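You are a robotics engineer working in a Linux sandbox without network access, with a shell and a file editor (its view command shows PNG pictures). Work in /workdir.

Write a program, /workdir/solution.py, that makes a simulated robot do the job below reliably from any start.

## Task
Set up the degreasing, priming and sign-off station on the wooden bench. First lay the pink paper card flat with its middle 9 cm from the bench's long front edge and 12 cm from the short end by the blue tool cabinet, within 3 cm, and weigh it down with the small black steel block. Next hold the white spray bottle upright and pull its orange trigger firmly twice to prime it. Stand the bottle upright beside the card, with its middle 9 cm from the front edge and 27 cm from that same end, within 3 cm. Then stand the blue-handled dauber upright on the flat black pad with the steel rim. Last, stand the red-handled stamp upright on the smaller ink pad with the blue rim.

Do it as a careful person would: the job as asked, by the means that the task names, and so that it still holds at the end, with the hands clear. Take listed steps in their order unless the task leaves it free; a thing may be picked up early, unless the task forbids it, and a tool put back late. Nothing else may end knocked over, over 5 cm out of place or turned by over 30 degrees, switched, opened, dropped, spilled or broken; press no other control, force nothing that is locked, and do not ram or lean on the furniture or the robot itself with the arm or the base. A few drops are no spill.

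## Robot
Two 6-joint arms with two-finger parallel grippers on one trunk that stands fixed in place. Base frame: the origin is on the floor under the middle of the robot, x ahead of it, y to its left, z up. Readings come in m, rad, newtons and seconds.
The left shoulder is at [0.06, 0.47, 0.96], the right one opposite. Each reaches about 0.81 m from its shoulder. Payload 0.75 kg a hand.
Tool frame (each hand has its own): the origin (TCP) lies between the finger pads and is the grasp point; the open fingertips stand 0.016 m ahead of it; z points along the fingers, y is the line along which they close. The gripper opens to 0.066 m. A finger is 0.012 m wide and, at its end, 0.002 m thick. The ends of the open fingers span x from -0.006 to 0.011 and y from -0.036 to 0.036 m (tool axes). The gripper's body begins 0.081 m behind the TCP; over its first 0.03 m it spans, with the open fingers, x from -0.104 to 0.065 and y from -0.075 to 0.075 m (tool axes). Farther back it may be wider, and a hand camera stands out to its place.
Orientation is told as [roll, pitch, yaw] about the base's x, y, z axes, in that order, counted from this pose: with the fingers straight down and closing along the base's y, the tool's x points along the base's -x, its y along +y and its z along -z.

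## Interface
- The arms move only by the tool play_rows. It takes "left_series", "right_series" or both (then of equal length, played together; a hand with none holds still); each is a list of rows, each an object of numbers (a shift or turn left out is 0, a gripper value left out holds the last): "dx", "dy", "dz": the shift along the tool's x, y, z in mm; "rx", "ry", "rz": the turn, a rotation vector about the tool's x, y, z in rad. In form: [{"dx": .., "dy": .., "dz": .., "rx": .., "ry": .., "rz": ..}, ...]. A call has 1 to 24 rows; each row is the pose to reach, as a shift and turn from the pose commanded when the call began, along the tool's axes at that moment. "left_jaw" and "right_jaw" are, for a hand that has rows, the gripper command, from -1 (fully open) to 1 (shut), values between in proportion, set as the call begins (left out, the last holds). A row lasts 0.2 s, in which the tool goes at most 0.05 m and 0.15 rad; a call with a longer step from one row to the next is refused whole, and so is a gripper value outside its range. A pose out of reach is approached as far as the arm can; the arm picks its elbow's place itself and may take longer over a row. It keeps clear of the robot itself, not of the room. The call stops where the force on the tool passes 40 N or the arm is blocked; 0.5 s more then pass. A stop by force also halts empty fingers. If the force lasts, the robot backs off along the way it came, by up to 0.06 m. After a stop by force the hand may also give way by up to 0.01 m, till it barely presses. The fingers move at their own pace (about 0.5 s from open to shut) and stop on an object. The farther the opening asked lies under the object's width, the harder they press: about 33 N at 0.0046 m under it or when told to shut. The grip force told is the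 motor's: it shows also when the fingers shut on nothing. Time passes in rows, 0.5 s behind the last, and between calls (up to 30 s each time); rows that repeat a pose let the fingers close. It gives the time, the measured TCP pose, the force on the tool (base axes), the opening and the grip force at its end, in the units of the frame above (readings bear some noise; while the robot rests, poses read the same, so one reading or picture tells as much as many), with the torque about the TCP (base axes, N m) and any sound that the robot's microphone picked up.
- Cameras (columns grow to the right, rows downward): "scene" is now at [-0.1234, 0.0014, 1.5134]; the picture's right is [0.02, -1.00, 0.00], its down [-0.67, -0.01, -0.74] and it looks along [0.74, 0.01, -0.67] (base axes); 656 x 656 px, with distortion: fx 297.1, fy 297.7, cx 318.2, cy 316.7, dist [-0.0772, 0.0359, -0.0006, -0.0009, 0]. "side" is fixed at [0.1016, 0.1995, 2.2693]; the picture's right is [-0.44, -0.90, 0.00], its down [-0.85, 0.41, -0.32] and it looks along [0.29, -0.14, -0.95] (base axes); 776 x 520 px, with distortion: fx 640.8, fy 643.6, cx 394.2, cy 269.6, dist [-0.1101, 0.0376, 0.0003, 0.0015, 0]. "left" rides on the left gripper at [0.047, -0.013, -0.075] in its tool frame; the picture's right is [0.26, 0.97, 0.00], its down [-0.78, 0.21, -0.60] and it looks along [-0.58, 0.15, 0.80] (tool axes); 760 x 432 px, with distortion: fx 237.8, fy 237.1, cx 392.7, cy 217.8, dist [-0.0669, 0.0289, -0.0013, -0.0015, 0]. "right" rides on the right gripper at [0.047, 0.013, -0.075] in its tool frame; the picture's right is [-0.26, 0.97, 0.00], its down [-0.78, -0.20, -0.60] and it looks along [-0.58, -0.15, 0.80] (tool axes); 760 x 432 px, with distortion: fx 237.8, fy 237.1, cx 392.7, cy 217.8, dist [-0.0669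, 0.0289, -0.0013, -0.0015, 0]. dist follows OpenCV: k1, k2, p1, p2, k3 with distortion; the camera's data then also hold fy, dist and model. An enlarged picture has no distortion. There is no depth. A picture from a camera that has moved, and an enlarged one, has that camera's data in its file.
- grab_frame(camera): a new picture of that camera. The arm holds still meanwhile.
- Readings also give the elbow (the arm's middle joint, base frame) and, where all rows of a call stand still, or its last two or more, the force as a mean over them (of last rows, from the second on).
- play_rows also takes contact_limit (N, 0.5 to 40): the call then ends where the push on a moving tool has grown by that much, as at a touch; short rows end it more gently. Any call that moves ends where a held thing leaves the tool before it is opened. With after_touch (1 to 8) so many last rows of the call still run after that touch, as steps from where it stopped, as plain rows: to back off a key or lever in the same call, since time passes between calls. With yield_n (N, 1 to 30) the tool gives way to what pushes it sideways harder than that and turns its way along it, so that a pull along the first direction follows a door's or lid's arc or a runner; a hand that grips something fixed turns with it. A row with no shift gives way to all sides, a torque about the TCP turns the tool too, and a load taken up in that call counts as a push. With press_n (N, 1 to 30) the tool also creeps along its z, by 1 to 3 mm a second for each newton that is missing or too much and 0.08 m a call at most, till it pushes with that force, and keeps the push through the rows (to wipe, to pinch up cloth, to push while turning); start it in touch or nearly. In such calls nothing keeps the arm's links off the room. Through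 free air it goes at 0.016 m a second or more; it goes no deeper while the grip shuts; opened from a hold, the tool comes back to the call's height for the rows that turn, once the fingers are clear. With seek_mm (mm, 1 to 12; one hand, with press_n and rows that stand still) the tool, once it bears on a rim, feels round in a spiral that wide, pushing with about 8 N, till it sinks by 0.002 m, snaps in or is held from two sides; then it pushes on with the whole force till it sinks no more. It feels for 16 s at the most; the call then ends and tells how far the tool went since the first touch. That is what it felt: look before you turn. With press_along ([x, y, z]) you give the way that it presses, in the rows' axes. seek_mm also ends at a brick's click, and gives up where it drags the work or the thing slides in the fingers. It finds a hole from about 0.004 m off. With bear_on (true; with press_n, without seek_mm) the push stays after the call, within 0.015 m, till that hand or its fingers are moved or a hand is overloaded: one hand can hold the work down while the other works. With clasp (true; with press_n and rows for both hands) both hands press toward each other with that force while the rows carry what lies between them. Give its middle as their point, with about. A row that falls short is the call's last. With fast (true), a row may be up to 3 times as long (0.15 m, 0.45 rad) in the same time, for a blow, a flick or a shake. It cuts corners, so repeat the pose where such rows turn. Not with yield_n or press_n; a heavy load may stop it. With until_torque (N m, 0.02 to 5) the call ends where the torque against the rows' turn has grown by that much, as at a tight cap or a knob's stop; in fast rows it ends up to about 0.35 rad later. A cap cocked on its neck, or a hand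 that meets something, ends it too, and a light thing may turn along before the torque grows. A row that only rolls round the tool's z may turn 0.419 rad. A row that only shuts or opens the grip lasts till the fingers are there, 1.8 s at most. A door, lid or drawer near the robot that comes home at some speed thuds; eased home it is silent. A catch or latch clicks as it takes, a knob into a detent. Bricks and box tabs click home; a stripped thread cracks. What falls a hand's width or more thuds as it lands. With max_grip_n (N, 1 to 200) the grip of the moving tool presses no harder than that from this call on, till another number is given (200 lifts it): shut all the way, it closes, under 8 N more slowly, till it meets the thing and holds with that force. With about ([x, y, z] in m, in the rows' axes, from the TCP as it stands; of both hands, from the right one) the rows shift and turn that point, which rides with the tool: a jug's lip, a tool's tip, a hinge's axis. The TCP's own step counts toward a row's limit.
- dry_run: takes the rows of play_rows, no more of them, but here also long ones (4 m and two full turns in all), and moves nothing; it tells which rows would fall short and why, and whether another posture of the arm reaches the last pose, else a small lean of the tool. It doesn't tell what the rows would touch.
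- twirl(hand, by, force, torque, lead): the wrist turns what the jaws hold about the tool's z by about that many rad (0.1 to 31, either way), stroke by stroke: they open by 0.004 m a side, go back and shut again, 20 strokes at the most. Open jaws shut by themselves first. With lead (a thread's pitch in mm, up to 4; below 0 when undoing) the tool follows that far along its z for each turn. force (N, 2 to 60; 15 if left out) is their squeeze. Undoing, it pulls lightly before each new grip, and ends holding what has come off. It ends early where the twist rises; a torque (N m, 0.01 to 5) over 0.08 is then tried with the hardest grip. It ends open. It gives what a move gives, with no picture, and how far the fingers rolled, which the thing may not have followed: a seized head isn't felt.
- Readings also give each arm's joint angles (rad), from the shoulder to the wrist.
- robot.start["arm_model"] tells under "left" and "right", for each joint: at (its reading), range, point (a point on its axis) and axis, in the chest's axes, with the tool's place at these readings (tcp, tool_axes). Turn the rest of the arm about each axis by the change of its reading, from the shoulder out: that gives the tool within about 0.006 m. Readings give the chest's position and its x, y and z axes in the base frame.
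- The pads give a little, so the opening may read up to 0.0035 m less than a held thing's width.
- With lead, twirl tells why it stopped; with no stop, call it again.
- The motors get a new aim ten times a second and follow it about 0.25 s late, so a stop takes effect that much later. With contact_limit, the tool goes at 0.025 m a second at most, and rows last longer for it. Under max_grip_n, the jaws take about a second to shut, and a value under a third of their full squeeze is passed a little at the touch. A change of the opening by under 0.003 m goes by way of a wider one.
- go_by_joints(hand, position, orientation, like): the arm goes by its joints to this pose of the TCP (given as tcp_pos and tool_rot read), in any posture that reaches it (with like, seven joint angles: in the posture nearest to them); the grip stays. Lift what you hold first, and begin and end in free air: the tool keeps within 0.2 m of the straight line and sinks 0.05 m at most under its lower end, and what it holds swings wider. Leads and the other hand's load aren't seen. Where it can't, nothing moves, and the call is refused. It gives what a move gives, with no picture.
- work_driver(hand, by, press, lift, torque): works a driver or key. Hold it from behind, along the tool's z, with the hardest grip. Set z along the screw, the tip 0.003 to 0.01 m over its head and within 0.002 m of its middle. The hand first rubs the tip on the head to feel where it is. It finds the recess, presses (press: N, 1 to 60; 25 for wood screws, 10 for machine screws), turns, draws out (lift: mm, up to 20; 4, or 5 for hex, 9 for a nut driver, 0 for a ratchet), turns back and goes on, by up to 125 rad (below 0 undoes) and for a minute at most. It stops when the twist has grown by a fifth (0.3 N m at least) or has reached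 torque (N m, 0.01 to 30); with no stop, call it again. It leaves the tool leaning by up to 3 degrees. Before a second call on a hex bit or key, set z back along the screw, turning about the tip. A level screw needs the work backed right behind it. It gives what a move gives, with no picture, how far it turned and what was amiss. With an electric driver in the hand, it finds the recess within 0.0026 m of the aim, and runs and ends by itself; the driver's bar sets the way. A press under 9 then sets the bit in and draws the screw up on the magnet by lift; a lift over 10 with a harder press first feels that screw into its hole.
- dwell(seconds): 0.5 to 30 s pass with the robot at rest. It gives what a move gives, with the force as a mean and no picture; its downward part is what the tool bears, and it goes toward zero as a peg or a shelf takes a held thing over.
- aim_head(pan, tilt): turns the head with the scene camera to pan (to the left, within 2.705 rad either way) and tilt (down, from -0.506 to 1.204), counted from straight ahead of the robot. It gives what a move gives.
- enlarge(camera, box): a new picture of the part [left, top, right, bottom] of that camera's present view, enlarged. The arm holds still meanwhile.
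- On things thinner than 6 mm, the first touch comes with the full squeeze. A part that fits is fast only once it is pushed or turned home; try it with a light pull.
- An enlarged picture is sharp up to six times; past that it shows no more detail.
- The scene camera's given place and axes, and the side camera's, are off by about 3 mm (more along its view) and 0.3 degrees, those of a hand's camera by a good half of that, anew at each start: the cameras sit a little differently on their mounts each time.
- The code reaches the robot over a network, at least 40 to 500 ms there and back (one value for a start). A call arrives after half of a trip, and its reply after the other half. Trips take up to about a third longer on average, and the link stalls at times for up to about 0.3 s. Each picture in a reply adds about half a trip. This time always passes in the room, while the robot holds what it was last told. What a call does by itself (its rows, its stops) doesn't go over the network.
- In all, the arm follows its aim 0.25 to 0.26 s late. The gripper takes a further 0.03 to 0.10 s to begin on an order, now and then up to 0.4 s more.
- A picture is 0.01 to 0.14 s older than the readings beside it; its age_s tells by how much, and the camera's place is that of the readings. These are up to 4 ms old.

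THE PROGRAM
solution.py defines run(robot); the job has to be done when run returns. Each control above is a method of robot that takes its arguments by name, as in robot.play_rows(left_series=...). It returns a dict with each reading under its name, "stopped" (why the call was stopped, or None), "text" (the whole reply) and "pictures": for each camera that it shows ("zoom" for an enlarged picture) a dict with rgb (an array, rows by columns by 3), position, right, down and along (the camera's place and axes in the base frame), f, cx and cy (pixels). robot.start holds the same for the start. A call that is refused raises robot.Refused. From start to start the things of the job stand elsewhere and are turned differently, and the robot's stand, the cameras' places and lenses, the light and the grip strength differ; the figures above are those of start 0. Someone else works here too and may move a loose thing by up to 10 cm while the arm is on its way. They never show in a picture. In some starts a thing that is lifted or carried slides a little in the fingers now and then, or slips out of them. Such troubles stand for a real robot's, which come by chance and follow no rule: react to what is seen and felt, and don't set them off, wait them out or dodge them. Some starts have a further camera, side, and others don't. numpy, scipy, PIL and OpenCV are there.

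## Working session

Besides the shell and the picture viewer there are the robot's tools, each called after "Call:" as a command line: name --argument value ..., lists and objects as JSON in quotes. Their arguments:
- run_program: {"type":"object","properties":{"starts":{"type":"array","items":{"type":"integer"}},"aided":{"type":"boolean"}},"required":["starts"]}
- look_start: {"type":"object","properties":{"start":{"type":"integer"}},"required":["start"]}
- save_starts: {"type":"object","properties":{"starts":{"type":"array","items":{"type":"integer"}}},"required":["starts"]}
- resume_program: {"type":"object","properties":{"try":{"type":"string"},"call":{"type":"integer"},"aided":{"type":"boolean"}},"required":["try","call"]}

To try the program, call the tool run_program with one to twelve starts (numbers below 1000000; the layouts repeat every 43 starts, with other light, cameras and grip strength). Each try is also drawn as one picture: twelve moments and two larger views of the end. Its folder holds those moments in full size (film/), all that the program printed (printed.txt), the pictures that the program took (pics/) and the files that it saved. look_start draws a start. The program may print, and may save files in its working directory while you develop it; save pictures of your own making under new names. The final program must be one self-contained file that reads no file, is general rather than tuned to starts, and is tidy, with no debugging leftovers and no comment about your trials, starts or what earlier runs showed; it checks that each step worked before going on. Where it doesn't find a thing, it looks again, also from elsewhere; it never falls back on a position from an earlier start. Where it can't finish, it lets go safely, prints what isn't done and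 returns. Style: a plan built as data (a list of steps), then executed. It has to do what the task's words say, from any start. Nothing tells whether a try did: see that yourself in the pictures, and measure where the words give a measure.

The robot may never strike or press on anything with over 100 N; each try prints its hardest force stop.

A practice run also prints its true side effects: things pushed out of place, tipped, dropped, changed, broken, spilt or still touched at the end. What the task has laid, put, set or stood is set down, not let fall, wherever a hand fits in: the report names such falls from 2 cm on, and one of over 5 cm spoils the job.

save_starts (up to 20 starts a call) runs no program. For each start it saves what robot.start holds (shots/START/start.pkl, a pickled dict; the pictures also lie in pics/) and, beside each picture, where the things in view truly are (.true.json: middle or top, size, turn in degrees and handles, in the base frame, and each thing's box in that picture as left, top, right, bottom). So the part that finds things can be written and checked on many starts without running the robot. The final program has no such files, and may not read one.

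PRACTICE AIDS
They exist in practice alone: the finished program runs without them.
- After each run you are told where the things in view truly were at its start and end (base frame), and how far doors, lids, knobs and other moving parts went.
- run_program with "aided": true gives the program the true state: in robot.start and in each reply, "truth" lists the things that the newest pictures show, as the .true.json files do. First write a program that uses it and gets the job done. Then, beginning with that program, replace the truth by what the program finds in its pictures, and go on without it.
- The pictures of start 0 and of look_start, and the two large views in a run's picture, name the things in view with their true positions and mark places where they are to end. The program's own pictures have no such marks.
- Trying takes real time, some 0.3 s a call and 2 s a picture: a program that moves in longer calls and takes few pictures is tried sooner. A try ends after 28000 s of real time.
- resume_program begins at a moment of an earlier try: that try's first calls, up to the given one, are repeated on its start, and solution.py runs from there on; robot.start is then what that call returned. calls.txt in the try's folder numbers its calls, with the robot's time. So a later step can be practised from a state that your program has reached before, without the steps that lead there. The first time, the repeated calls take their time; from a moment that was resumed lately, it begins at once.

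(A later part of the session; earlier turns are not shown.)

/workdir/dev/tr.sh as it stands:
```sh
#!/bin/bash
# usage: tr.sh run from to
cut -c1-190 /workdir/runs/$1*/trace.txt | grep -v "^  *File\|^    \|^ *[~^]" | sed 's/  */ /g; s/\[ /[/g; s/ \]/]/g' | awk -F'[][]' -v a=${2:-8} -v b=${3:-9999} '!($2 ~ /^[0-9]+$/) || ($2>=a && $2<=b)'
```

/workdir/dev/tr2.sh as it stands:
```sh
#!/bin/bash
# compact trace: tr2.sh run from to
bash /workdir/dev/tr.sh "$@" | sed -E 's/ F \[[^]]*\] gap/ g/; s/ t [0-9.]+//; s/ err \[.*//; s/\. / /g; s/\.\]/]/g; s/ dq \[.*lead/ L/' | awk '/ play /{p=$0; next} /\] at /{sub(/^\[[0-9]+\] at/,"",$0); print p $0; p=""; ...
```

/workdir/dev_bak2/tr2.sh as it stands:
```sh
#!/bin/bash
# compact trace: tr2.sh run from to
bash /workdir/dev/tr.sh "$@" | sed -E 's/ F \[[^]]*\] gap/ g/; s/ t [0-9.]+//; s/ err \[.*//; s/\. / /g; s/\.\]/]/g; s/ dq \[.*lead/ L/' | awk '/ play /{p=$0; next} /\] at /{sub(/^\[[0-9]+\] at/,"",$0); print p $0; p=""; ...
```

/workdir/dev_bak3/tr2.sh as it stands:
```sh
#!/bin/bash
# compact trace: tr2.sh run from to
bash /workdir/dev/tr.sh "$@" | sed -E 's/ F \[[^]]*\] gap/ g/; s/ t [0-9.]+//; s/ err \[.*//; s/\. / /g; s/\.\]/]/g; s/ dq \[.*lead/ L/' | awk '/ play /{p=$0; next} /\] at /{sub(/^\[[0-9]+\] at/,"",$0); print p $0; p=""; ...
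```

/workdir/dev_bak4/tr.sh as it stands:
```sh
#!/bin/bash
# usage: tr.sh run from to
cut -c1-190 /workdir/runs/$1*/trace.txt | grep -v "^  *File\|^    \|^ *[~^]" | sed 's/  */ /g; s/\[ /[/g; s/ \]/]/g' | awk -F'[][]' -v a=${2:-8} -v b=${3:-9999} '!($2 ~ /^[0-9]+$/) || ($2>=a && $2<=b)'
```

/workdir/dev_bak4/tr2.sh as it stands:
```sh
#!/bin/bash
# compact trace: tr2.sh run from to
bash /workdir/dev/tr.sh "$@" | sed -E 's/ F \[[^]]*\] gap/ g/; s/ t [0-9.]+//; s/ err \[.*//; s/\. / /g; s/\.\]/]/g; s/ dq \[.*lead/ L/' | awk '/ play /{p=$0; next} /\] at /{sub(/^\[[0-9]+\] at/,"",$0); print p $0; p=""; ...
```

Call:
run_program --starts '[6,23,24,25,26,27,28,29,30,31,32,33]' --aided true

```text
start 6: the program ran to its end; ended at 373 s after 205 calls; force stops 0; side effects: none; picture: runs/023_start6/film.png
truly, at the start (base frame, m): index card middle [0.456, -0.005, 0.901], turned -180.0 degrees; fitting bench top top [0.73, 0.9, 0.9], turned -90.0 degrees; setting block middle [0.495, -0.278, 0.912], turned 165.0 degrees; spray bottle middle [0.498, 0.101, 1.035], turned 90.0 degrees; spray bottle trigger middle [0.498, 0.065, 1.125], turned to -0.0 degrees (shut 0.0, open 20.0); primer dauber middle [0.493, 0.5, 0.942], turned -115.0 degrees; primer pad middle [0.474, 0.284, 0.909], turned 161.0 degrees; rubber stamp middle [0.614, -0.228, 0.939], turned -39.0 degrees; ink pad middle [0.478, -0.165, 0.907], turned -140.0 degrees; warming oven door middle [0.711, -0.084, 1.215], turned to 0.0 degrees (shut 0.0, open 110.0)
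truly, at the end (base frame, m): index card middle [0.474, -0.198, 0.901], turned 179.0 degrees; fitting bench top top [0.73, 0.9, 0.9], turned -90.0 degrees; setting block middle [0.485, -0.211, 0.915], turned -151.0 degrees; spray bottle middle [0.474, -0.027, 1.035], turned 94.0 degrees; spray bottle trigger middle [0.476, -0.063, 1.125], turned to -0.0 degrees (shut 0.0, open 20.0); primer dauber middle [0.471, 0.283, 0.961], turned 157.0 degrees; primer pad middle [0.474, 0.284, 0.909], turned 160.0 degrees; rubber stamp middle [0.483, -0.117, 0.954], turned 21.0 degrees; ink pad middle [0.481, -0.121, 0.908], turned -162.0 degrees; plastic cup middle [0.5, 0.61, 0.95], turned -180.0 degrees; kitchen scale tare button middle [0.464, 0.775, 0.919], slid to -0.0 (shut 0.0, open 0.002); adhesive nozzle middle [0.64, 0.555, 0.93], turned -180.0 degrees
truly, parts that move: spray bottle trigger turns from 0 (shut) to 20 (open) degrees: -0 at the start, -0 to 20 on the way, -0 at the end; warming oven door turns from 0 (shut) to 110 (open) degrees: 0 at the start, 0 to 0 on the way, 0 at the end; warming oven heat dial turns from 0 (shut) to 270 (open) degrees: -0 at the start, -0 to -0 on the way, -0 at the end; right fitting bench drawer slides from 0 (shut) to 465 (open) mm: 0 at the start, 0 to 0 on the way, 0 at the end; kitchen scale tare button slides from 0 (shut) to 2 (open) mm: -0 at the start, -0 to -0 on the way, -0 at the end
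All steps are done.

start 23: the program ran to its end; ended at 311 s after 166 calls; force stops 0; side effects: none; picture: runs/023_start23/film.png
truly, at the start (base frame, m): index card middle [0.389, -0.184, 0.901], turned -180.0 degrees; fitting bench top top [0.68, 0.85, 0.9], turned -90.0 degrees; setting block middle [0.42, -0.33, 0.912], turned 143.0 degrees; spray bottle middle [0.413, -0.007, 1.035], turned 90.0 degrees; spray bottle trigger middle [0.413, -0.043, 1.125], turned to -0.0 degrees (shut 0.0, open 20.0); primer dauber middle [0.349, 0.344, 0.942], turned 124.0 degrees; primer pad middle [0.403, 0.135, 0.909], turned 78.0 degrees; rubber stamp middle [0.495, -0.222, 0.939], turned 92.0 degrees; ink pad middle [0.579, -0.118, 0.907], turned -142.0 degrees; plastic cup middle [0.45, 0.56, 0.95], turned -180.0 degrees; adhesive nozzle middle [0.59, 0.505, 0.93], turned -180.0 degrees; adhesive nozzle middle [0.62, 0.585, 0.93], turned -180.0 degrees; kitchen scale tare button middle [0.414, 0.725, 0.919], slid to -0.0 (shut 0.0, open 0.002); sponge middle [0.65, 0.4, 0.916]; measuring jug middle [0.63, 0.24, 0.972], turned 20.0 degrees; adhesive nozzle middle [0.695, 0.53, 0.93], turned -180.0 degrees
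truly, at the end (base frame, m): index card middle [0.426, -0.226, 0.901], turned 180.0 degrees; fitting bench top top [0.68, 0.85, 0.9], turned -90.0 degrees; setting block middle [0.427, -0.227, 0.915], turned 151.0 degrees; spray bottle middle [0.425, -0.075, 1.035], turned 94.0 degrees; spray bottle trigger middle [0.428, -0.112, 1.125], turned to -0.0 degrees (shut 0.0, open 20.0); primer dauber middle [0.402, 0.133, 0.961], turned 78.0 degrees; primer pad middle [0.403, 0.135, 0.909], turned 78.0 degrees; rubber stamp middle [0.583, -0.119, 0.953], turned 89.0 degrees; ink pad middle [0.579, -0.118, 0.907], turned -142.0 degrees; plastic cup middle [0.45, 0.56, 0.95], turned -180.0 degrees; kitchen scale tare button middle [0.414, 0.725, 0.919], slid to -0.0 (shut 0.0, open 0.002); adhesive nozzle middle [0.59, 0.505, 0.93], turned -180.0 degrees; kitchen scale middle [0.5, 0.78, 0.909], turned -90.0 degrees; adhesive nozzle middle [0.62, 0.585, 0.93], turned -180.0 degrees
truly, parts that move: spray bottle trigger turns from 0 (shut) to 20 (open) degrees: -0 at the start, -0 to 20 on the way, -0 at the end; kitchen scale tare button slides from 0 (shut) to 2 (open) mm: -0 at the start, -0 to -0 on the way, -0 at the end; warming oven door turns from 0 (shut) to 110 (open) degrees: 0 at the start, 0 to 0 on the way, 0 at the end; warming oven heat dial turns from 0 (shut) to 270 (open) degrees: -0 at the start, -0 to -0 on the way, -0 at the end; right fitting bench drawer slides from 0 (shut) to 465 (open) mm: 0 at the start, 0 to 0 on the way, 0 at the end
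All steps are done.

start 24: the program ran to its end; ended at 298 s after 171 calls; force stops 0; side effects: none; picture: runs/023_start24/film.png
truly, at the start (base frame, m): index card middle [0.486, -0.182, 0.901], turned -180.0 degrees; fitting bench top top [0.78, 0.9, 0.9], turned -90.0 degrees; setting block middle [0.48, -0.27, 0.912], turned -180.0 degrees; spray bottle middle [0.499, 0.024, 1.035], turned 90.0 degrees; spray bottle trigger middle [0.499, -0.012, 1.125], turned to -0.0 degrees (shut 0.0, open 20.0); primer dauber middle [0.48, 0.445, 0.942], turned 56.0 degrees; primer pad middle [0.528, 0.226, 0.909], turned -30.0 degrees; rubber stamp middle [0.612, -0.116, 0.939], turned -176.0 degrees; ink pad middle [0.676, -0.243, 0.907], turned -105.0 degrees
truly, at the end (base frame, m): index card middle [0.525, -0.177, 0.901], turned -180.0 degrees; fitting bench top top [0.78, 0.9, 0.9], turned -90.0 degrees; setting block middle [0.526, -0.176, 0.915], turned -178.0 degrees; spray bottle middle [0.535, -0.041, 1.035], turned 77.0 degrees; spray bottle trigger middle [0.526, -0.077, 1.125], turned to -0.0 degrees (shut 0.0, open 20.0); primer dauber middle [0.526, 0.224, 0.961], turned -22.0 degrees; primer pad middle [0.528, 0.226, 0.909], turned -30.0 degrees; rubber stamp middle [0.677, -0.241, 0.953], turned 157.0 degrees; ink pad middle [0.676, -0.243, 0.907], turned -105.0 degrees; plastic cup middle [0.55, 0.61, 0.95], turned -180.0 degrees; kitchen scale tare button middle [0.514, 0.775, 0.919], slid to -0.0 (shut 0.0, open 0.002)
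truly, parts that move: spray bottle trigger turns from 0 (shut) to 20 (open) degrees: -0 at the start, -0 to 20 on the way, -0 at the end; kitchen scale tare button slides from 0 (shut) to 2 (open) mm: -0 at the start, -0 to -0 on the way, -0 at the end; warming oven heat dial turns from 0 (shut) to 270 (open) degrees: -0 at the start, -0 to -0 on the way, -0 at the end; warming oven door turns from 0 (shut) to 110 (open) degrees: 0 at the start, 0 to 0 on the way, 0 at the end; right fitting bench drawer slides from 0 (shut) to 465 (open) mm: 0 at the start, 0 to 0 on the way, 0 at the end
Setback: something is in the way of the right hand.
All steps are done.

start 25: the program ran to its end; ended at 273 s after 163 calls; force stops 0; side effects: none; picture: runs/023_start25/film.png
truly, at the start (base frame, m): index card middle [0.446, -0.249, 0.901], turned 180.0 degrees; fitting bench top top [0.73, 0.75, 0.9], turned -90.0 degrees; setting block middle [0.479, -0.429, 0.912], turned -118.0 degrees; spray bottle middle [0.456, -0.095, 1.035], turned 90.0 degrees; spray bottle trigger middle [0.456, -0.131, 1.125], turned to -0.0 degrees (shut 0.0, open 20.0); primer dauber middle [0.413, 0.211, 0.942], turned 145.0 degrees; primer pad middle [0.419, 0.024, 0.909], turned 90.0 degrees; rubber stamp middle [0.547, -0.323, 0.939], turned 84.0 degrees; ink pad middle [0.638, -0.192, 0.907], turned 6.0 degrees; plastic cup middle [0.5, 0.46, 0.95], turned 180.0 degrees; kitchen scale tare button middle [0.464, 0.625, 0.919], slid to -0.0 (shut 0.0, open 0.002); kitchen scale middle [0.55, 0.68, 0.909], turned -90.0 degrees; adhesive nozzle middle [0.64, 0.405, 0.93], turned 180.0 degrees; warming oven door middle [0.711, -0.234, 1.215], turned to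 0.0 degrees (shut 0.0, open 110.0); adhesive nozzle middle [0.67, 0.485, 0.93], turned 180.0 degrees
truly, at the end (base frame, m): index card middle [0.457, -0.33, 0.901], turned 179.0 degrees; fitting bench top top [0.73, 0.75, 0.9], turned -90.0 degrees; setting block middle [0.461, -0.324, 0.915], turned -121.0 degrees; spray bottle middle [0.478, -0.179, 1.035], turned 93.0 degrees; spray bottle trigger middle [0.48, -0.215, 1.125], turned to -0.0 degrees (shut 0.0, open 20.0); primer dauber middle [0.415, 0.022, 0.961], turned 87.0 degrees; primer pad middle [0.419, 0.024, 0.909], turned 90.0 degrees; rubber stamp middle [0.641, -0.19, 0.953], turned 56.0 degrees; ink pad middle [0.639, -0.191, 0.907], turned 6.0 degrees; plastic cup middle [0.5, 0.46, 0.95], turned 180.0 degrees; kitchen scale tare button middle [0.464, 0.625, 0.919], slid to -0.0 (shut 0.0, open 0.002); kitchen scale middle [0.55, 0.68, 0.909], turned -90.0 degrees; adhesive nozzle middle [0.64, 0.405, 0.93], turned 180.0 degrees
truly, parts that move: spray bottle trigger turns from 0 (shut) to 20 (open) degrees: -0 at the start, -0 to 20 on the way, -0 at the end; kitchen scale tare button slides from 0 (shut) to 2 (open) mm: -0 at the start, -0 to -0 on the way, -0 at the end; warming oven door turns from 0 (shut) to 110 (open) degrees: 0 at the start, 0 to 0 on the way, 0 at the end; warming oven heat dial turns from 0 (shut) to 270 (open) degrees: -0 at the start, -0 to -0 on the way, -0 at the end; right fitting bench drawer slides from 0 (shut) to 465 (open) mm: 0 at the start, 0 to 0 on the way, 0 at the end
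All steps are done.

start 26: the program ran to its end; ended at 281 s after 166 calls; force stops 0; side effects: none; picture: runs/023_start26/film.png
truly, at the start (base frame, m): index card middle [0.438, -0.209, 0.901], turned -180.0 degrees; fitting bench top top [0.73, 0.85, 0.9], turned -90.0 degrees; setting block middle [0.43, -0.32, 0.912], turned -180.0 degrees; spray bottle middle [0.468, 0.036, 1.035], turned 90.0 degrees; spray bottle trigger middle [0.468, 0.0, 1.125], turned to -0.0 degrees (shut 0.0, open 20.0); primer dauber middle [0.451, 0.388, 0.942], turned 25.0 degrees; primer pad middle [0.459, 0.18, 0.909], turned -1.0 degrees; rubber stamp middle [0.437, -0.272, 0.939], turned 171.0 degrees; ink pad middle [0.648, -0.237, 0.907], turned 38.0 degrees; plastic cup middle [0.5, 0.56, 0.95], turned -180.0 degrees; adhesive nozzle middle [0.64, 0.505, 0.93], turned -180.0 degrees; kitchen scale tare button middle [0.464, 0.725, 0.919], slid to -0.0 (shut 0.0, open 0.002); adhesive nozzle middle [0.67, 0.585, 0.93], turned -180.0 degrees; sponge middle [0.7, 0.4, 0.916]; measuring jug middle [0.68, 0.24, 0.972], turned 20.0 degrees; kitchen scale middle [0.55, 0.78, 0.909], turned -90.0 degrees
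truly, at the end (base frame, m): index card middle [0.477, -0.212, 0.901], turned -179.0 degrees; fitting bench top top [0.73, 0.85, 0.9], turned -90.0 degrees; setting block middle [0.479, -0.212, 0.915], turned -179.0 degrees; spray bottle middle [0.474, -0.075, 1.035], turned 98.0 degrees; spray bottle trigger middle [0.48, -0.111, 1.125], turned to -0.0 degrees (shut 0.0, open 20.0); primer dauber middle [0.459, 0.178, 0.961], turned -1.0 degrees; primer pad middle [0.459, 0.18, 0.909], turned -1.0 degrees; rubber stamp middle [0.643, -0.238, 0.953], turned -162.0 degrees; ink pad middle [0.649, -0.237, 0.907], turned 38.0 degrees; plastic cup middle [0.5, 0.56, 0.95], turned -180.0 degrees; kitchen scale tare button middle [0.464, 0.725, 0.919], slid to -0.0 (shut 0.0, open 0.002); adhesive nozzle middle [0.64, 0.505, 0.93], turned -180.0 degrees; kitchen scale middle [0.55, 0.78, 0.909], turned -90.0 degrees
truly, parts that move: spray bottle trigger turns from 0 (shut) to 20 (open) degrees: -0 at the start, -0 to 20 on the way, -0 at the end; kitchen scale tare button slides from 0 (shut) to 2 (open) mm: -0 at the start, -0 to -0 on the way, -0 at the end; warming oven door turns from 0 (shut) to 110 (open) degrees: 0 at the start, 0 to 0 on the way, 0 at the end; warming oven heat dial turns from 0 (shut) to 270 (open) degrees: -0 at the start, -0 to 2.1 on the way, 0 at the end; right fitting bench drawer slides from 0 (shut) to 465 (open) mm: 0 at the start, 0 to 0 on the way, 0 at the end
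All steps are done.

start 27: the program ran to its end; ended at 285 s after 171 calls; force stops 0; side effects: none; picture: runs/023_start27/film.png
truly, at the start (base frame, m): index card middle [0.46, -0.158, 0.901], turned 180.0 degrees; fitting bench top top [0.73, 0.85, 0.9], turned -90.0 degrees; setting block middle [0.43, -0.32, 0.912], turned 180.0 degrees; spray bottle middle [0.416, 0.01, 1.035], turned 90.0 degrees; spray bottle trigger middle [0.416, -0.026, 1.125], turned to -0.0 degrees (shut 0.0, open 20.0); primer dauber middle [0.529, 0.324, 0.942], turned 52.0 degrees; primer pad middle [0.513, 0.117, 0.909], turned 92.0 degrees; rubber stamp middle [0.477, -0.245, 0.939], turned 106.0 degrees; ink pad middle [0.614, -0.142, 0.907], turned -60.0 degrees
truly, at the end (base frame, m): index card middle [0.475, -0.229, 0.901], turned -180.0 degrees; fitting bench top top [0.73, 0.85, 0.9], turned -90.0 degrees; setting block middle [0.477, -0.229, 0.915], turned -179.0 degrees; spray bottle middle [0.481, -0.084, 1.035], turned 106.0 degrees; spray bottle trigger middle [0.491, -0.119, 1.125], turned to -0.0 degrees (shut 0.0, open 20.0); primer dauber middle [0.514, 0.117, 0.961], turned 72.0 degrees; primer pad middle [0.513, 0.117, 0.909], turned 92.0 degrees; rubber stamp middle [0.616, -0.141, 0.953], turned 122.0 degrees; ink pad middle [0.614, -0.141, 0.907], turned -61.0 degrees; plastic cup middle [0.5, 0.56, 0.95], turned 180.0 degrees; kitchen scale tare button middle [0.464, 0.725, 0.919], slid to -0.0 (shut 0.0, open 0.002); adhesive nozzle middle [0.64, 0.505, 0.93], turned 180.0 degrees; kitchen scale middle [0.55, 0.78, 0.909], turned -90.0 degrees
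truly, parts that move: spray bottle trigger turns from 0 (shut) to 20 (open) degrees: -0 at the start, -0 to 20 on the way, -0 at the end; kitchen scale tare button slides from 0 (shut) to 2 (open) mm: -0 at the start, -0 to -0 on the way, -0 at the end; warming oven door turns from 0 (shut) to 110 (open) degrees: 0 at the start, 0 to 0 on the way, 0 at the end; warming oven heat dial turns from 0 (shut) to 270 (open) degrees: -0 at the start, -0 to -0 on the way, -0 at the end; right fitting bench drawer slides from 0 (shut) to 465 (open) mm: 0 at the start, 0 to 0 on the way, 0 at the end
All steps are done.

start 28: the program ran to its end; ended at 285 s after 142 calls; force stops 0; side effects: none; picture: runs/023_start28/film.png
truly, at the start (base frame, m): index card middle [0.38, -0.103, 0.901], turned 180.0 degrees; fitting bench top top [0.68, 0.85, 0.9], turned -90.0 degrees; setting block middle [0.382, -0.334, 0.912], turned 91.0 degrees; spray bottle middle [0.393, 0.057, 1.035], turned 90.0 degrees; spray bottle trigger middle [0.393, 0.021, 1.125], turned to -0.0 degrees (shut 0.0, open 20.0); primer dauber middle [0.348, 0.299, 0.942], turned 15.0 degrees; primer pad middle [0.423, 0.168, 0.909], turned 180.0 degrees; rubber stamp middle [0.447, -0.293, 0.939], turned -130.0 degrees; ink pad middle [0.601, -0.146, 0.907], turned 103.0 degrees; warming oven door middle [0.661, -0.134, 1.215], turned to 0.0 degrees (shut 0.0, open 110.0); warming oven heat dial middle [0.644, -0.24, 0.972], turned to -0.0 degrees (shut 0.0, open 270.0); measuring jug middle [0.63, 0.24, 0.972], turned 20.0 degrees; right fitting bench drawer middle [0.547, 0.111, 0.777], slid to 0.0 (shut 0.0, open 0.465)
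truly, at the end (base frame, m): index card middle [0.424, -0.22, 0.901], turned 180.0 degrees; fitting bench top top [0.68, 0.85, 0.9], turned -90.0 degrees; setting block middle [0.427, -0.216, 0.915], turned 90.0 degrees; spray bottle middle [0.423, -0.068, 1.035], turned 89.0 degrees; spray bottle trigger middle [0.422, -0.104, 1.125], turned to -0.0 degrees (shut 0.0, open 20.0); primer dauber middle [0.421, 0.167, 0.961], turned -4.0 degrees; primer pad middle [0.423, 0.168, 0.909], turned 180.0 degrees; rubber stamp middle [0.602, -0.144, 0.953], turned -79.0 degrees; ink pad middle [0.601, -0.146, 0.907], turned 103.0 degrees; plastic cup middle [0.45, 0.56, 0.95], turned 180.0 degrees; kitchen scale tare button middle [0.414, 0.725, 0.919], slid to -0.0 (shut 0.0, open 0.002); adhesive nozzle middle [0.59, 0.505, 0.93], turned 180.0 degrees; kitchen scale middle [0.5, 0.78, 0.909], turned -90.0 degrees; adhesive nozzle middle [0.62, 0.585, 0.93], turned 180.0 degrees
truly, parts that move: spray bottle trigger turns from 0 (shut) to 20 (open) degrees: -0 at the start, -0 to 20 on the way, -0 at the end; warming oven door turns from 0 (shut) to 110 (open) degrees: 0 at the start, 0 to 0 on the way, 0 at the end; warming oven heat dial turns from 0 (shut) to 270 (open) degrees: -0 at the start, -0 to -0 on the way, -0 at the end; right fitting bench drawer slides from 0 (shut) to 465 (open) mm: 0 at the start, 0 to 0 on the way, 0 at the end; kitchen scale tare button slides from 0 (shut) to 2 (open) mm: -0 at the start, -0 to -0 on the way, -0 at the end
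All steps are done.

start 29: the program ran to its end; ended at 233 s after 148 calls; force stops 0; side effects: none; picture: runs/023_start29/film.png
truly, at the start (base frame, m): index card middle [0.491, -0.191, 0.901], turned 180.0 degrees; fitting bench top top [0.78, 0.85, 0.9], turned -90.0 degrees; setting block middle [0.51, -0.329, 0.912], turned -107.0 degrees; spray bottle middle [0.526, 0.032, 1.035], turned 90.0 degrees; spray bottle trigger middle [0.526, -0.004, 1.125], turned to -0.0 degrees (shut 0.0, open 20.0); primer dauber middle [0.58, 0.381, 0.942], turned -3.0 degrees; primer pad middle [0.471, 0.183, 0.909], turned -177.0 degrees; rubber stamp middle [0.721, -0.269, 0.939], turned 16.0 degrees; ink pad middle [0.643, -0.174, 0.907], turned -65.0 degrees
truly, at the end (base frame, m): index card middle [0.527, -0.233, 0.901], turned 179.0 degrees; fitting bench top top [0.78, 0.85, 0.9], turned -90.0 degrees; setting block middle [0.529, -0.231, 0.915], turned -92.0 degrees; spray bottle middle [0.531, -0.079, 1.035], turned 84.0 degrees; spray bottle trigger middle [0.527, -0.115, 1.125], turned to -0.0 degrees (shut 0.0, open 20.0); primer dauber middle [0.471, 0.182, 0.961], turned 4.0 degrees; primer pad middle [0.471, 0.183, 0.909], turned -177.0 degrees; rubber stamp middle [0.646, -0.178, 0.953], turned 11.0 degrees; ink pad middle [0.643, -0.174, 0.907], turned -65.0 degrees; plastic cup middle [0.55, 0.56, 0.95], turned 180.0 degrees; kitchen scale tare button middle [0.514, 0.725, 0.919], slid to -0.0 (shut 0.0, open 0.002)
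truly, parts that move: spray bottle trigger turns from 0 (shut) to 20 (open) degrees: -0 at the start, -0 to 20 on the way, -0 at the end; kitchen scale tare button slides from 0 (shut) to 2 (open) mm: -0 at the start, -0 to -0 on the way, -0 at the end; warming oven heat dial turns from 0 (shut) to 270 (open) degrees: -0 at the start, -0 to -0 on the way, -0 at the end; right fitting bench drawer slides from 0 (shut) to 465 (open) mm: 0 at the start, 0 to 0 on the way, 0 at the end; warming oven door turns from 0 (shut) to 110 (open) degrees: 0 at the start, 0 to 0 on the way, 0 at the end
All steps are done.

start 30: the program ran to its end; ended at 226 s after 152 calls; force stops 0; side effects: none; picture: runs/023_start30/film.png
truly, at the start (base frame, m): index card middle [0.385, -0.146, 0.901], turned 180.0 degrees; fitting bench top top [0.68, 0.85, 0.9], turned -90.0 degrees; setting block middle [0.389, -0.336, 0.912], turned 173.0 degrees; spray bottle middle [0.37, -0.028, 1.035], turned 90.0 degrees; spray bottle trigger middle [0.37, -0.064, 1.125], turned to -0.0 degrees (shut 0.0, open 20.0); primer dauber middle [0.372, 0.323, 0.942], turned 106.0 degrees; primer pad middle [0.373, 0.152, 0.909], turned 99.0 degrees; rubber stamp middle [0.594, -0.323, 0.939], turned -176.0 degrees; ink pad middle [0.622, -0.18, 0.907], turned 85.0 degrees; plastic cup middle [0.45, 0.56, 0.95], turned 180.0 degrees; adhesive nozzle middle [0.59, 0.505, 0.93], turned 180.0 degrees; adhesive nozzle middle [0.62, 0.585, 0.93], turned 180.0 degrees; kitchen scale tare button middle [0.414, 0.725, 0.919], slid to -0.0 (shut 0.0, open 0.002); sponge middle [0.65, 0.4, 0.916]; warming oven door middle [0.661, -0.134, 1.215], turned to 0.0 degrees (shut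 0.0, open 110.0); measuring jug middle [0.63, 0.24, 0.972], turned 20.0 degrees
truly, at the end (base frame, m): index card middle [0.426, -0.23, 0.901], turned 179.0 degrees; fitting bench top top [0.68, 0.85, 0.9], turned -90.0 degrees; setting block middle [0.426, -0.228, 0.915], turned 120.0 degrees; spray bottle middle [0.432, -0.09, 1.035], turned 101.0 degrees; spray bottle trigger middle [0.439, -0.126, 1.125], turned to -0.0 degrees (shut 0.0, open 20.0); primer dauber middle [0.372, 0.15, 0.961], turned 99.0 degrees; primer pad middle [0.373, 0.152, 0.909], turned 99.0 degrees; rubber stamp middle [0.617, -0.181, 0.953], turned -157.0 degrees; ink pad middle [0.622, -0.18, 0.907], turned 85.0 degrees; plastic cup middle [0.45, 0.56, 0.95], turned 180.0 degrees; kitchen scale tare button middle [0.414, 0.725, 0.919], slid to -0.0 (shut 0.0, open 0.002); adhesive nozzle middle [0.59, 0.505, 0.93], turned 180.0 degrees; kitchen scale middle [0.5, 0.78, 0.909], turned -90.0 degrees; adhesive nozzle middle [0.62, 0.585, 0.93], turned 180.0 degrees
truly, parts that move: spray bottle trigger turns from 0 (shut) to 20 (open) degrees: -0 at the start, -0 to 20 on the way, -0 at the end; kitchen scale tare button slides from 0 (shut) to 2 (open) mm: -0 at the start, -0 to -0 on the way, -0 at the end; warming oven door turns from 0 (shut) to 110 (open) degrees: 0 at the start, 0 to 0 on the way, 0 at the end; warming oven heat dial turns from 0 (shut) to 270 (open) degrees: -0 at the start, -0 to -0 on the way, -0 at the end; right fitting bench drawer slides from 0 (shut) to 465 (open) mm: 0 at the start, 0 to 0 on the way, 0 at the end
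All steps are done.

start 31: the program ran to its end; ended at 310 s after 184 calls; force stops 0; side effects: none; picture: runs/023_start31/film.png
truly, at the start (base frame, m): index card middle [0.43, -0.243, 0.901], turned -180.0 degrees; fitting bench top top [0.73, 0.75, 0.9], turned -90.0 degrees; setting block middle [0.419, -0.429, 0.912], turned -149.0 degrees; spray bottle middle [0.404, -0.086, 1.035], turned 90.0 degrees; spray bottle trigger middle [0.404, -0.122, 1.125], turned to -0.0 degrees (shut 0.0, open 20.0); primer dauber middle [0.442, 0.313, 0.942], turned -180.0 degrees; primer pad middle [0.492, 0.078, 0.909], turned -43.0 degrees; rubber stamp middle [0.527, -0.38, 0.939], turned 61.0 degrees; ink pad middle [0.616, -0.198, 0.907], turned 54.0 degrees; plastic cup middle [0.5, 0.46, 0.95], turned -180.0 degrees; kitchen scale tare button middle [0.464, 0.625, 0.919], slid to -0.0 (shut 0.0, open 0.002); adhesive nozzle middle [0.64, 0.405, 0.93], turned -180.0 degrees; kitchen scale middle [0.55, 0.68, 0.909], turned -90.0 degrees; adhesive nozzle middle [0.67, 0.485, 0.93], turned -180.0 degrees; sponge middle [0.7, 0.3, 0.916]; adhesive nozzle middle [0.745, 0.43, 0.93], turned -180.0 degrees
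truly, at the end (base frame, m): index card middle [0.473, -0.33, 0.901], turned -180.0 degrees; fitting bench top top [0.73, 0.75, 0.9], turned -90.0 degrees; setting block middle [0.477, -0.33, 0.915], turned -120.0 degrees; spray bottle middle [0.472, -0.183, 1.035], turned 88.0 degrees; spray bottle trigger middle [0.471, -0.219, 1.125], turned to -0.0 degrees (shut 0.0, open 20.0); primer dauber middle [0.487, 0.079, 0.961], turned 133.0 degrees; primer pad middle [0.492, 0.078, 0.909], turned -43.0 degrees; rubber stamp middle [0.619, -0.199, 0.953], turned 68.0 degrees; ink pad middle [0.616, -0.198, 0.907], turned 54.0 degrees; kitchen scale tare button middle [0.464, 0.625, 0.919], slid to -0.0 (shut 0.0, open 0.002); plastic cup middle [0.5, 0.46, 0.95], turned -180.0 degrees; kitchen scale middle [0.55, 0.68, 0.909], turned -90.0 degrees
truly, parts that move: spray bottle trigger turns from 0 (shut) to 20 (open) degrees: -0 at the start, -0 to 20 on the way, -0 at the end; kitchen scale tare button slides from 0 (shut) to 2 (open) mm: -0 at the start, -0 to -0 on the way, -0 at the end; warming oven door turns from 0 (shut) to 110 (open) degrees: 0 at the start, 0 to 0 on the way, 0 at the end; warming oven heat dial turns from 0 (shut) to 270 (open) degrees: -0 at the start, -0 to -0 on the way, -0 at the end; right fitting bench drawer slides from 0 (shut) to 465 (open) mm: 0 at the start, 0 to 0 on the way, 0 at the end
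All steps are done.

start 32: the program ran to its end; ended at 322 s after 167 calls; force stops 0; side effects: none; picture: runs/023_start32/film.png
truly, at the start (base frame, m): index card middle [0.442, -0.096, 0.901], turned 180.0 degrees; fitting bench top top [0.73, 0.85, 0.9], turned -90.0 degrees; setting block middle [0.433, -0.326, 0.912], turned -17.0 degrees; spray bottle middle [0.448, 0.052, 1.035], turned 90.0 degrees; spray bottle trigger middle [0.448, 0.016, 1.125], turned to -0.0 degrees (shut 0.0, open 20.0); primer dauber middle [0.406, 0.371, 0.942], turned -20.0 degrees; primer pad middle [0.438, 0.254, 0.909], turned 7.0 degrees; rubber stamp middle [0.48, -0.209, 0.939], turned 170.0 degrees; ink pad middle [0.637, -0.169, 0.907], turned -8.0 degrees
truly, at the end (base frame, m): index card middle [0.474, -0.229, 0.901], turned -180.0 degrees; fitting bench top top [0.73, 0.85, 0.9], turned -90.0 degrees; setting block middle [0.477, -0.23, 0.915], turned 0.0 degrees; spray bottle middle [0.475, -0.079, 1.035], turned 80.0 degrees; spray bottle trigger middle [0.468, -0.115, 1.125], turned to -0.0 degrees (shut 0.0, open 20.0); primer dauber middle [0.439, 0.254, 0.961], turned 0.0 degrees; primer pad middle [0.438, 0.254, 0.909], turned 7.0 degrees; rubber stamp middle [0.639, -0.17, 0.953], turned -172.0 degrees; ink pad middle [0.637, -0.169, 0.907], turned -8.0 degrees; plastic cup middle [0.5, 0.56, 0.95], turned 180.0 degrees; kitchen scale tare button middle [0.464, 0.725, 0.919], slid to -0.0 (shut 0.0, open 0.002); adhesive nozzle middle [0.64, 0.505, 0.93], turned 180.0 degrees; kitchen scale middle [0.55, 0.78, 0.909], turned -90.0 degrees
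truly, parts that move: spray bottle trigger turns from 0 (shut) to 20 (open) degrees: -0 at the start, -0 to 20 on the way, -0 at the end; kitchen scale tare button slides from 0 (shut) to 2 (open) mm: -0 at the start, -0 to -0 on the way, -0 at the end; warming oven heat dial turns from 0 (shut) to 270 (open) degrees: -0 at the start, -0 to -0 on the way, -0 at the end; warming oven door turns from 0 (shut) to 110 (open) degrees: 0 at the start, 0 to 0 on the way, 0 at the end; right fitting bench drawer slides from 0 (shut) to 465 (open) mm: 0 at the start, 0 to 0 on the way, 0 at the end
All steps are done.

start 33: the program ran to its end; ended at 304 s after 145 calls; force stops 0; side effects: none; picture: runs/023_start33/film.png
truly, at the start (base frame, m): index card middle [0.388, -0.142, 0.901], turned -180.0 degrees; fitting bench top top [0.68, 0.85, 0.9], turned -90.0 degrees; setting block middle [0.397, -0.333, 0.912], turned 149.0 degrees; spray bottle middle [0.43, -0.028, 1.035], turned 90.0 degrees; spray bottle trigger middle [0.43, -0.064, 1.125], turned to -0.0 degrees (shut 0.0, open 20.0); primer dauber middle [0.489, 0.389, 0.942], turned -93.0 degrees; primer pad middle [0.449, 0.218, 0.909], turned -47.0 degrees; rubber stamp middle [0.545, -0.288, 0.939], turned 106.0 degrees; ink pad middle [0.54, -0.094, 0.907], turned -147.0 degrees; warming oven door middle [0.661, -0.134, 1.215], turned to 0.0 degrees (shut 0.0, open 110.0); measuring jug middle [0.63, 0.24, 0.972], turned 20.0 degrees; warming oven heat dial middle [0.644, -0.24, 0.972], turned to -0.0 degrees (shut 0.0, open 270.0)
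truly, at the end (base frame, m): index card middle [0.423, -0.229, 0.901], turned -179.0 degrees; fitting bench top top [0.68, 0.85, 0.9], turned -90.0 degrees; setting block middle [0.425, -0.229, 0.915], turned 152.0 degrees; spray bottle middle [0.428, -0.065, 1.035], turned 81.0 degrees; spray bottle trigger middle [0.422, -0.101, 1.125], turned to -0.0 degrees (shut 0.0, open 20.0); primer dauber middle [0.447, 0.219, 0.961], turned -56.0 degrees; primer pad middle [0.449, 0.218, 0.909], turned -47.0 degrees; rubber stamp middle [0.521, -0.088, 0.953], turned 134.0 degrees; ink pad middle [0.54, -0.094, 0.907], turned -147.0 degrees; plastic cup middle [0.45, 0.56, 0.95], turned -180.0 degrees; kitchen scale tare button middle [0.414, 0.725, 0.919], slid to -0.0 (shut 0.0, open 0.002); adhesive nozzle middle [0.59, 0.505, 0.93], turned -180.0 degrees; kitchen scale middle [0.5, 0.78, 0.909], turned -90.0 degrees; adhesive nozzle middle [0.62, 0.585, 0.93], turned -180.0 degrees
truly, parts that move: spray bottle trigger turns from 0 (shut) to 20 (open) degrees: -0 at the start, -0 to 20 on the way, -0 at the end; warming oven door turns from 0 (shut) to 110 (open) degrees: 0 at the start, 0 to 0 on the way, 0 at the end; warming oven heat dial turns from 0 (shut) to 270 (open) degrees: -0 at the start, -0 to -0 on the way, -0 at the end; kitchen scale tare button slides from 0 (shut) to 2 (open) mm: -0 at the start, -0 to -0 on the way, -0 at the end; right fitting bench drawer slides from 0 (shut) to 465 (open) mm: 0 at the start, 0 to 0 on the way, 0 at the end
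All steps are done.
```

```bash
cd /workdir; echo 26; bash dev/tr2.sh 023_start26 0 999 | grep "TROUBLE\|choose\|DONE\|hand card" | cut -c1-130; n=$(grep "STEP stand the stamp" runs/023_start26/trace.txt | head -1 | tr -dc '0-9'); bash dev/tr2.sh 023_start26 $((n+10)) 999 | grep -v "look right fix" | cut -c1-140; echo 33;  n=$(grep "STEP stand the stamp" runs/023_start33/trace.txt | head -1 | tr -dc '0-9'); bash dev/tr2.sh 023_start33 $n 999 | grep -v "look right fix" | cut -c1-140
```

```text
26
[7] choose card right head -60 tilt 30 top False turn 0 goal [90.1 137 0] lift 0.0 0.2
[13] hand card seen (0.97, 1.0) moved [-1.7 -0.5] 0 true [0.9 -1.8]
[15] hand card seen (0.97, 0.92) moved [-0.5 -0.5] 0 true [0.4 -2.3]
[17] hand card seen (0.96, 0.82) moved [-0.1 0.3] 0 true [0.2 -2]
[25] hand card seen (0.96, 0.74) moved [-1.3 -0.7] 1 true [1 -1.9]
[27] hand card seen (0.96, 0.73) moved [0 0] 0 true [1.5 -1.6]
[30] hand card seen (0.94, 0.96) moved [2.1 -2.1] 0 true [1.6 -1.7]
[30] DONE True {'card': [92.0, 135.0]}
[30] choose block NONE [] 0.3
[30] choose block right head -3 tilt 15 top True turn 4 goal [92.3 135.2 1] lift 26.0 0.7
[30] choose stamp right head -39 tilt 52 top True turn 0 goal [160 40 0] lift 26.0 1.5
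[51] choose block right head -3 tilt 15 top True turn 4 goal [92.3 135.2 1] lift 26.0 0.5
[71] DONE True {'card': [92.0, 135.0], 'block': [93.0, 136.0]}
[71] choose bottle left head -92 tilt 90 top True turn 10 goal [90.3 278 0] lift 24.0 0.4
[109] DONE True {'bottle': [86.0, 280.0]}
[113] DONE True {'bottle': [89.0, 278.0]}
[113] choose dauber left head 35 tilt 45 top True turn -26 goal [73 529.1 19] lift 26.0 0.9
[136] DONE True {'dauber': [77.0, 528.0], 'primer pad': [73.0, 529.0]}
[136] choose stamp right head -30 tilt 52 top True turn 29 goal [265.2 110.6 13] lift 26.0 2.0
[160] DONE True {'stamp': [259.0, 110.0], 'ink pad': [265.0, 111.0]}
[146] play r 2 g 0.0536 0.1  [531.1 -297.9 79.2] miss [1.3 0.1 1.4] [0.3 -0.3 -0.1] L [-1 -32 7 -16 -4 11]
[147] hand stamp seen (0.89, 1.0) moved [0.5 0] 2 true [1.8 -1.6]
[148] play r 2 g 0.0536 0.0  [545.3 -305.1 66.3] miss [0.5 1 1.4] [0 -0.2 -0] L [-3 7 11 -15 -7 2]
[150] play r 4 g 0.0257 32.7  [544.6 -306.2 103.4] miss [-1 -1.4 -0.5] [0.4 0.1 -0.5] L [-0 -31 -13 -4 9 -3]
[151] slid 0.0 z 38.0 true (38.0, 0, array([2.1, 0.2]))
[152] play r 4 g 0.0256 33.1  [595.6 -270.4 102.8] miss [-0.9 1.3 -1.1] [-0.1 0.3 -0.5] L [-5 4 -6 -7 -12 -6]
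[153] look right UNMATCHED fix [0 0 0] [0 0 0]
[153] slid 0.0 z 37.9 true (38.0, 1, array([2.4, -0.5]))
[154] play r 4 g 0.0256 32.5  [647.9 -239.8 104] miss [-0.4 -2.2 0.1] [-0.4 -0.2 0.1] L [-4 9 -15 3 -10 -8]
[155] look right UNMATCHED fix [0 0 0] [0 0 0]
[155] slid 0.0 z 39.2 true (36.0, 6, array([4.3, 0.7]))
[156] play r 2 g 0.0256 33.0  [649.7 -236.2 92.5] miss [1.4 1.4 0.7] [0.3 -0.3 0.2] L [3 6 6 -6 -3 -0]
[157] play r 6 g 0.0256 32.8  [649.9 -235.7 81.2] miss [1.5 1.8 8.3] [0.1 -0.8 0.7] L [3 14 13 -9 2 14]
[159] play r 6 g 0.0436 0.0  [614 -235.7 111.9] miss [-0.1 -0.1 3.3] [0.2 -0.2 0.1] L [4 -35 6 -11 6 5]
[160] hand stamp seen (0.98, 0.44) moved [-8.8 -2.1] 30 true [2.2 0.2]
[160] DONE True {'stamp': [259.0, 110.0], 'ink pad': [265.0, 111.0]}
[162] play r 14 g 0.0436 0.0  [274.7 -542.4 243.7] miss [-2.4 -2.5 -0.3] [0.2 0.3 0.1] L [26 -12 -0 -22 8 31]
33
[115] look left fix [-0.3 0.7 0.7] [-0.1 0.1 -0.1]
[115] hand dauber seen (0.95, 0.62) moved [-2.3 2.3] 51 true [2.4 -1.7]
[115] DONE True {'dauber': [114.0, 569.0], 'primer pad': [113.0, 566.0]}
[115] STEP stand the stamp on the ink pad
[115] choose stamp right head 60 tilt 60 top True turn 23 goal [187.7 259.6 13] lift 26.0 2.8
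[117] play l 12 g 0.0406 0.0  [267.8 533.9 242.2] miss [-2.7 3.7 -1.7] [-0.3 0.6 0.3] L [41 -12 -3 -31 3 44]
[119] play r 19 g 0.0543 0.0  [510.9 -320.3 82.8] miss [-9.1 20.5 -11.6] [-0.1 2.9 2.3] L [5 6 8 -0 -16 5]
[120] hand stamp seen (0.85, 0.82) moved [-0.5 1.8] -4 true [2.2 -3.3]
[120] hand ink pad seen (0.57, 1.0) moved [0 0] 0 true [-17.9 2]
[121] play r 2 g 0.0543 0.1  [518.6 -332.9 92.1] miss [-0.5 -0.2 0.7] [0.1 -0.3 -0.2] L [-1 -28 1 -8 -12 4]
[122] hand stamp seen (0.88, 1.0) moved [-0.5 0] -2 true [1.7 -3.3]
[123] play r 3 g 0.0543 0.0  [533.7 -308.7 72.8] miss [-0.4 -0.1 -2.1] [-0 0.2 -0] L [5 8 -17 -9 -11 6]
[124] hand stamp seen (0.87, 1.0) moved [0.3 0.1] 0 true [2.1 -3.2]
[124] hand ink pad seen (0.56, 1.0) moved [0 0] 0 true [-17.9 2]
[125] play r 2 g 0.0543 0.1  [545.8 -293.1 65.3] miss [0.6 0.7 0.9] [-0.1 0.2 -0.1] L [3 8 -12 0 -10 -8]
[127] play r 4 g 0.0256 33.1  [544.3 -292.4 104.6] miss [-2.7 -0.2 -0.3] [-0.2 0.1 0.3] L [2 -30 -17 -16 -4 12]
[128] slid 0.0 z 38.6 true (39.0, 0, array([1.7, -3.5]))
[128] hand ink pad seen (0.58, 1.0) moved [0 0] 0 true [-17.9 2]
[129] play r 5 g 0.0256 33.1  [531.4 -235.1 102.2] miss [1.1 -1.9 -2.7] [0 0.4 -0.3] L [6 6 -17 -17 -5 12]
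[130] slid 0.0 z 36.5 true (36.0, 0, array([1.2, -4]))
[130] hand bottle gone (0.28, 0.32) moved [0 0] 0 true [0.6 1.4]
[131] hand ink pad seen (0.48, 0.92) moved [0 0] 0 true [-17.9 2]
[132] play r 4 g 0.0256 33.2  [520.9 -164.3 105.8] miss [0.5 -0.5 0.9] [-0.1 -0.2 -0.3] L [6 10 -19 -16 2 10]
[133] slid 0.0 z 40.6 true (40.0, 0, array([1.3, -4.2]))
[134] play r 4 g 0.0256 33.1  [522.2 -92.3 105.2] miss [0.2 0.6 0.3] [-0.3 -0.3 -0.1] L [3 11 -19 -9 8 6]
[135] slid 0.0 z 38.8 true (38.0, 0, array([1.6, -3.7]))
[135] hand ink pad seen (0.67, 0.25) moved [0 0] 0 true [-17.9 2]
[136] play r 2 g 0.0256 33.0  [523 -92.1 93.3] miss [1 0.8 0.4] [0 0 0.2] L [-3 6 8 5 -6 -8]
[137] play r 6 g 0.0256 32.5  [522.5 -91.9 80.1] miss [0.5 1 6.2] [0.8 -0.4 0.2] L [-1 10 15 -5 -13 -3]
[139] play r 6 g 0.0445 0.2  [516.9 -132.1 104.5] miss [-0.6 -1.3 2.5] [0.1 -0.5 0] L [-1 -31 1 -9 4 1]
[140] hand stamp seen (0.96, 0.44) moved [-0.3 0.9] 0 true [1.7 -1.3]
[140] hand ink pad seen (0.49, 0.41) moved [0 0] 0 true [-17.9 2]
[140] DONE True {'stamp': [188.0, 262.0], 'ink pad': [188.0, 260.0]}
[141] play r 18 g 0.0445 0.2  [267.1 -538.7 244.1] miss [0.2 -1.5 -1.3] [1.1 -0.1 -0.1] L [28 -13 -1 -35 4 20]
```

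```bash
cd /workdir; n=$(grep "TROUBLE" runs/023_start24/trace.txt | head -1 | cut -d']' -f1 | tr -dc '0-9'); bash dev/tr2.sh 023_start24 0 $n | grep choose | tail -1; bash dev/tr2.sh 023_start24 $((n-9)) $((n+1)) | cut -c1-150
```

```text
[119] choose stamp right head 74 tilt 52 top True turn -29 goal [241.2 55.1 13] lift 26.0 1.0
[126] look right fix [-0.4 -0.4 0.2] [-0.1 -0 0.1]
[126] hand stamp seen (0.92, 1.0) moved [0 0] -5 true [-2 -1.1]
[126] hand bottle gone (0.34, 0.39) moved [0 0] 0 true [-3.2 3.3]
[128] play r 3 g 0.0536 0.1  [603 -137 76.2] miss [-0.6 -1 -1.6] [-0.5 -0.2 0.1] L [5 14 -12 -12 -1 10]
[129] look right fix [-0.2 0.3 -1] [-0 0.1 -0.1]
[129] hand stamp seen (0.88, 0.99) moved [0.3 0.1] 1 true [-1.7 -1]
[129] hand bottle gone (0.35, 0.31) moved [0 0] 0 true [-2.5 2.8]
[131] play r 2 g 0.0536 0.1  [610.5 -119.8 63.3] miss [1.3 0.4 -1.6] [0.1 0.4 0.1] L [6 2 -12 -10 -4 5]
[132] play r 2 g 0.0536 0.1  [610 -119.9 67.6] miss [0.8 0.3 2.8] [-0.1 -0.9 0.2] L [5 -40 5 -9 -7 4]
[133] play r 2 g 0.0536 0.1  [608.8 -119.4 68.1] miss [-0.5 0.8 3.2] [0.7 0.5 -0.4] L [-1 -13 4 -9 0 4]
[134] play r 2 g 0.0536 0.0  [608.5 -121 56.9] miss [-0.8 -0.8 -7.9] [-0.6 0.4 0.4] L [2 0 -5 -15 -9 1]
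[135] play r 6 g 0.0536 0.2  [604.9 -134.1 78] miss [2.2 2.5 2.8] [0.3 -0.5 0.2] L [-3 -39 6 -4 -2 2]
[135] TROUBLE something is in the way of the right hand
[136] play r 6 g 0.0536 0.0  [588.9 -179 116.5] miss [-0.6 -0.2 1.5] [0.3 0.2 0] L [-2 -37 6 -8 0 1]
```

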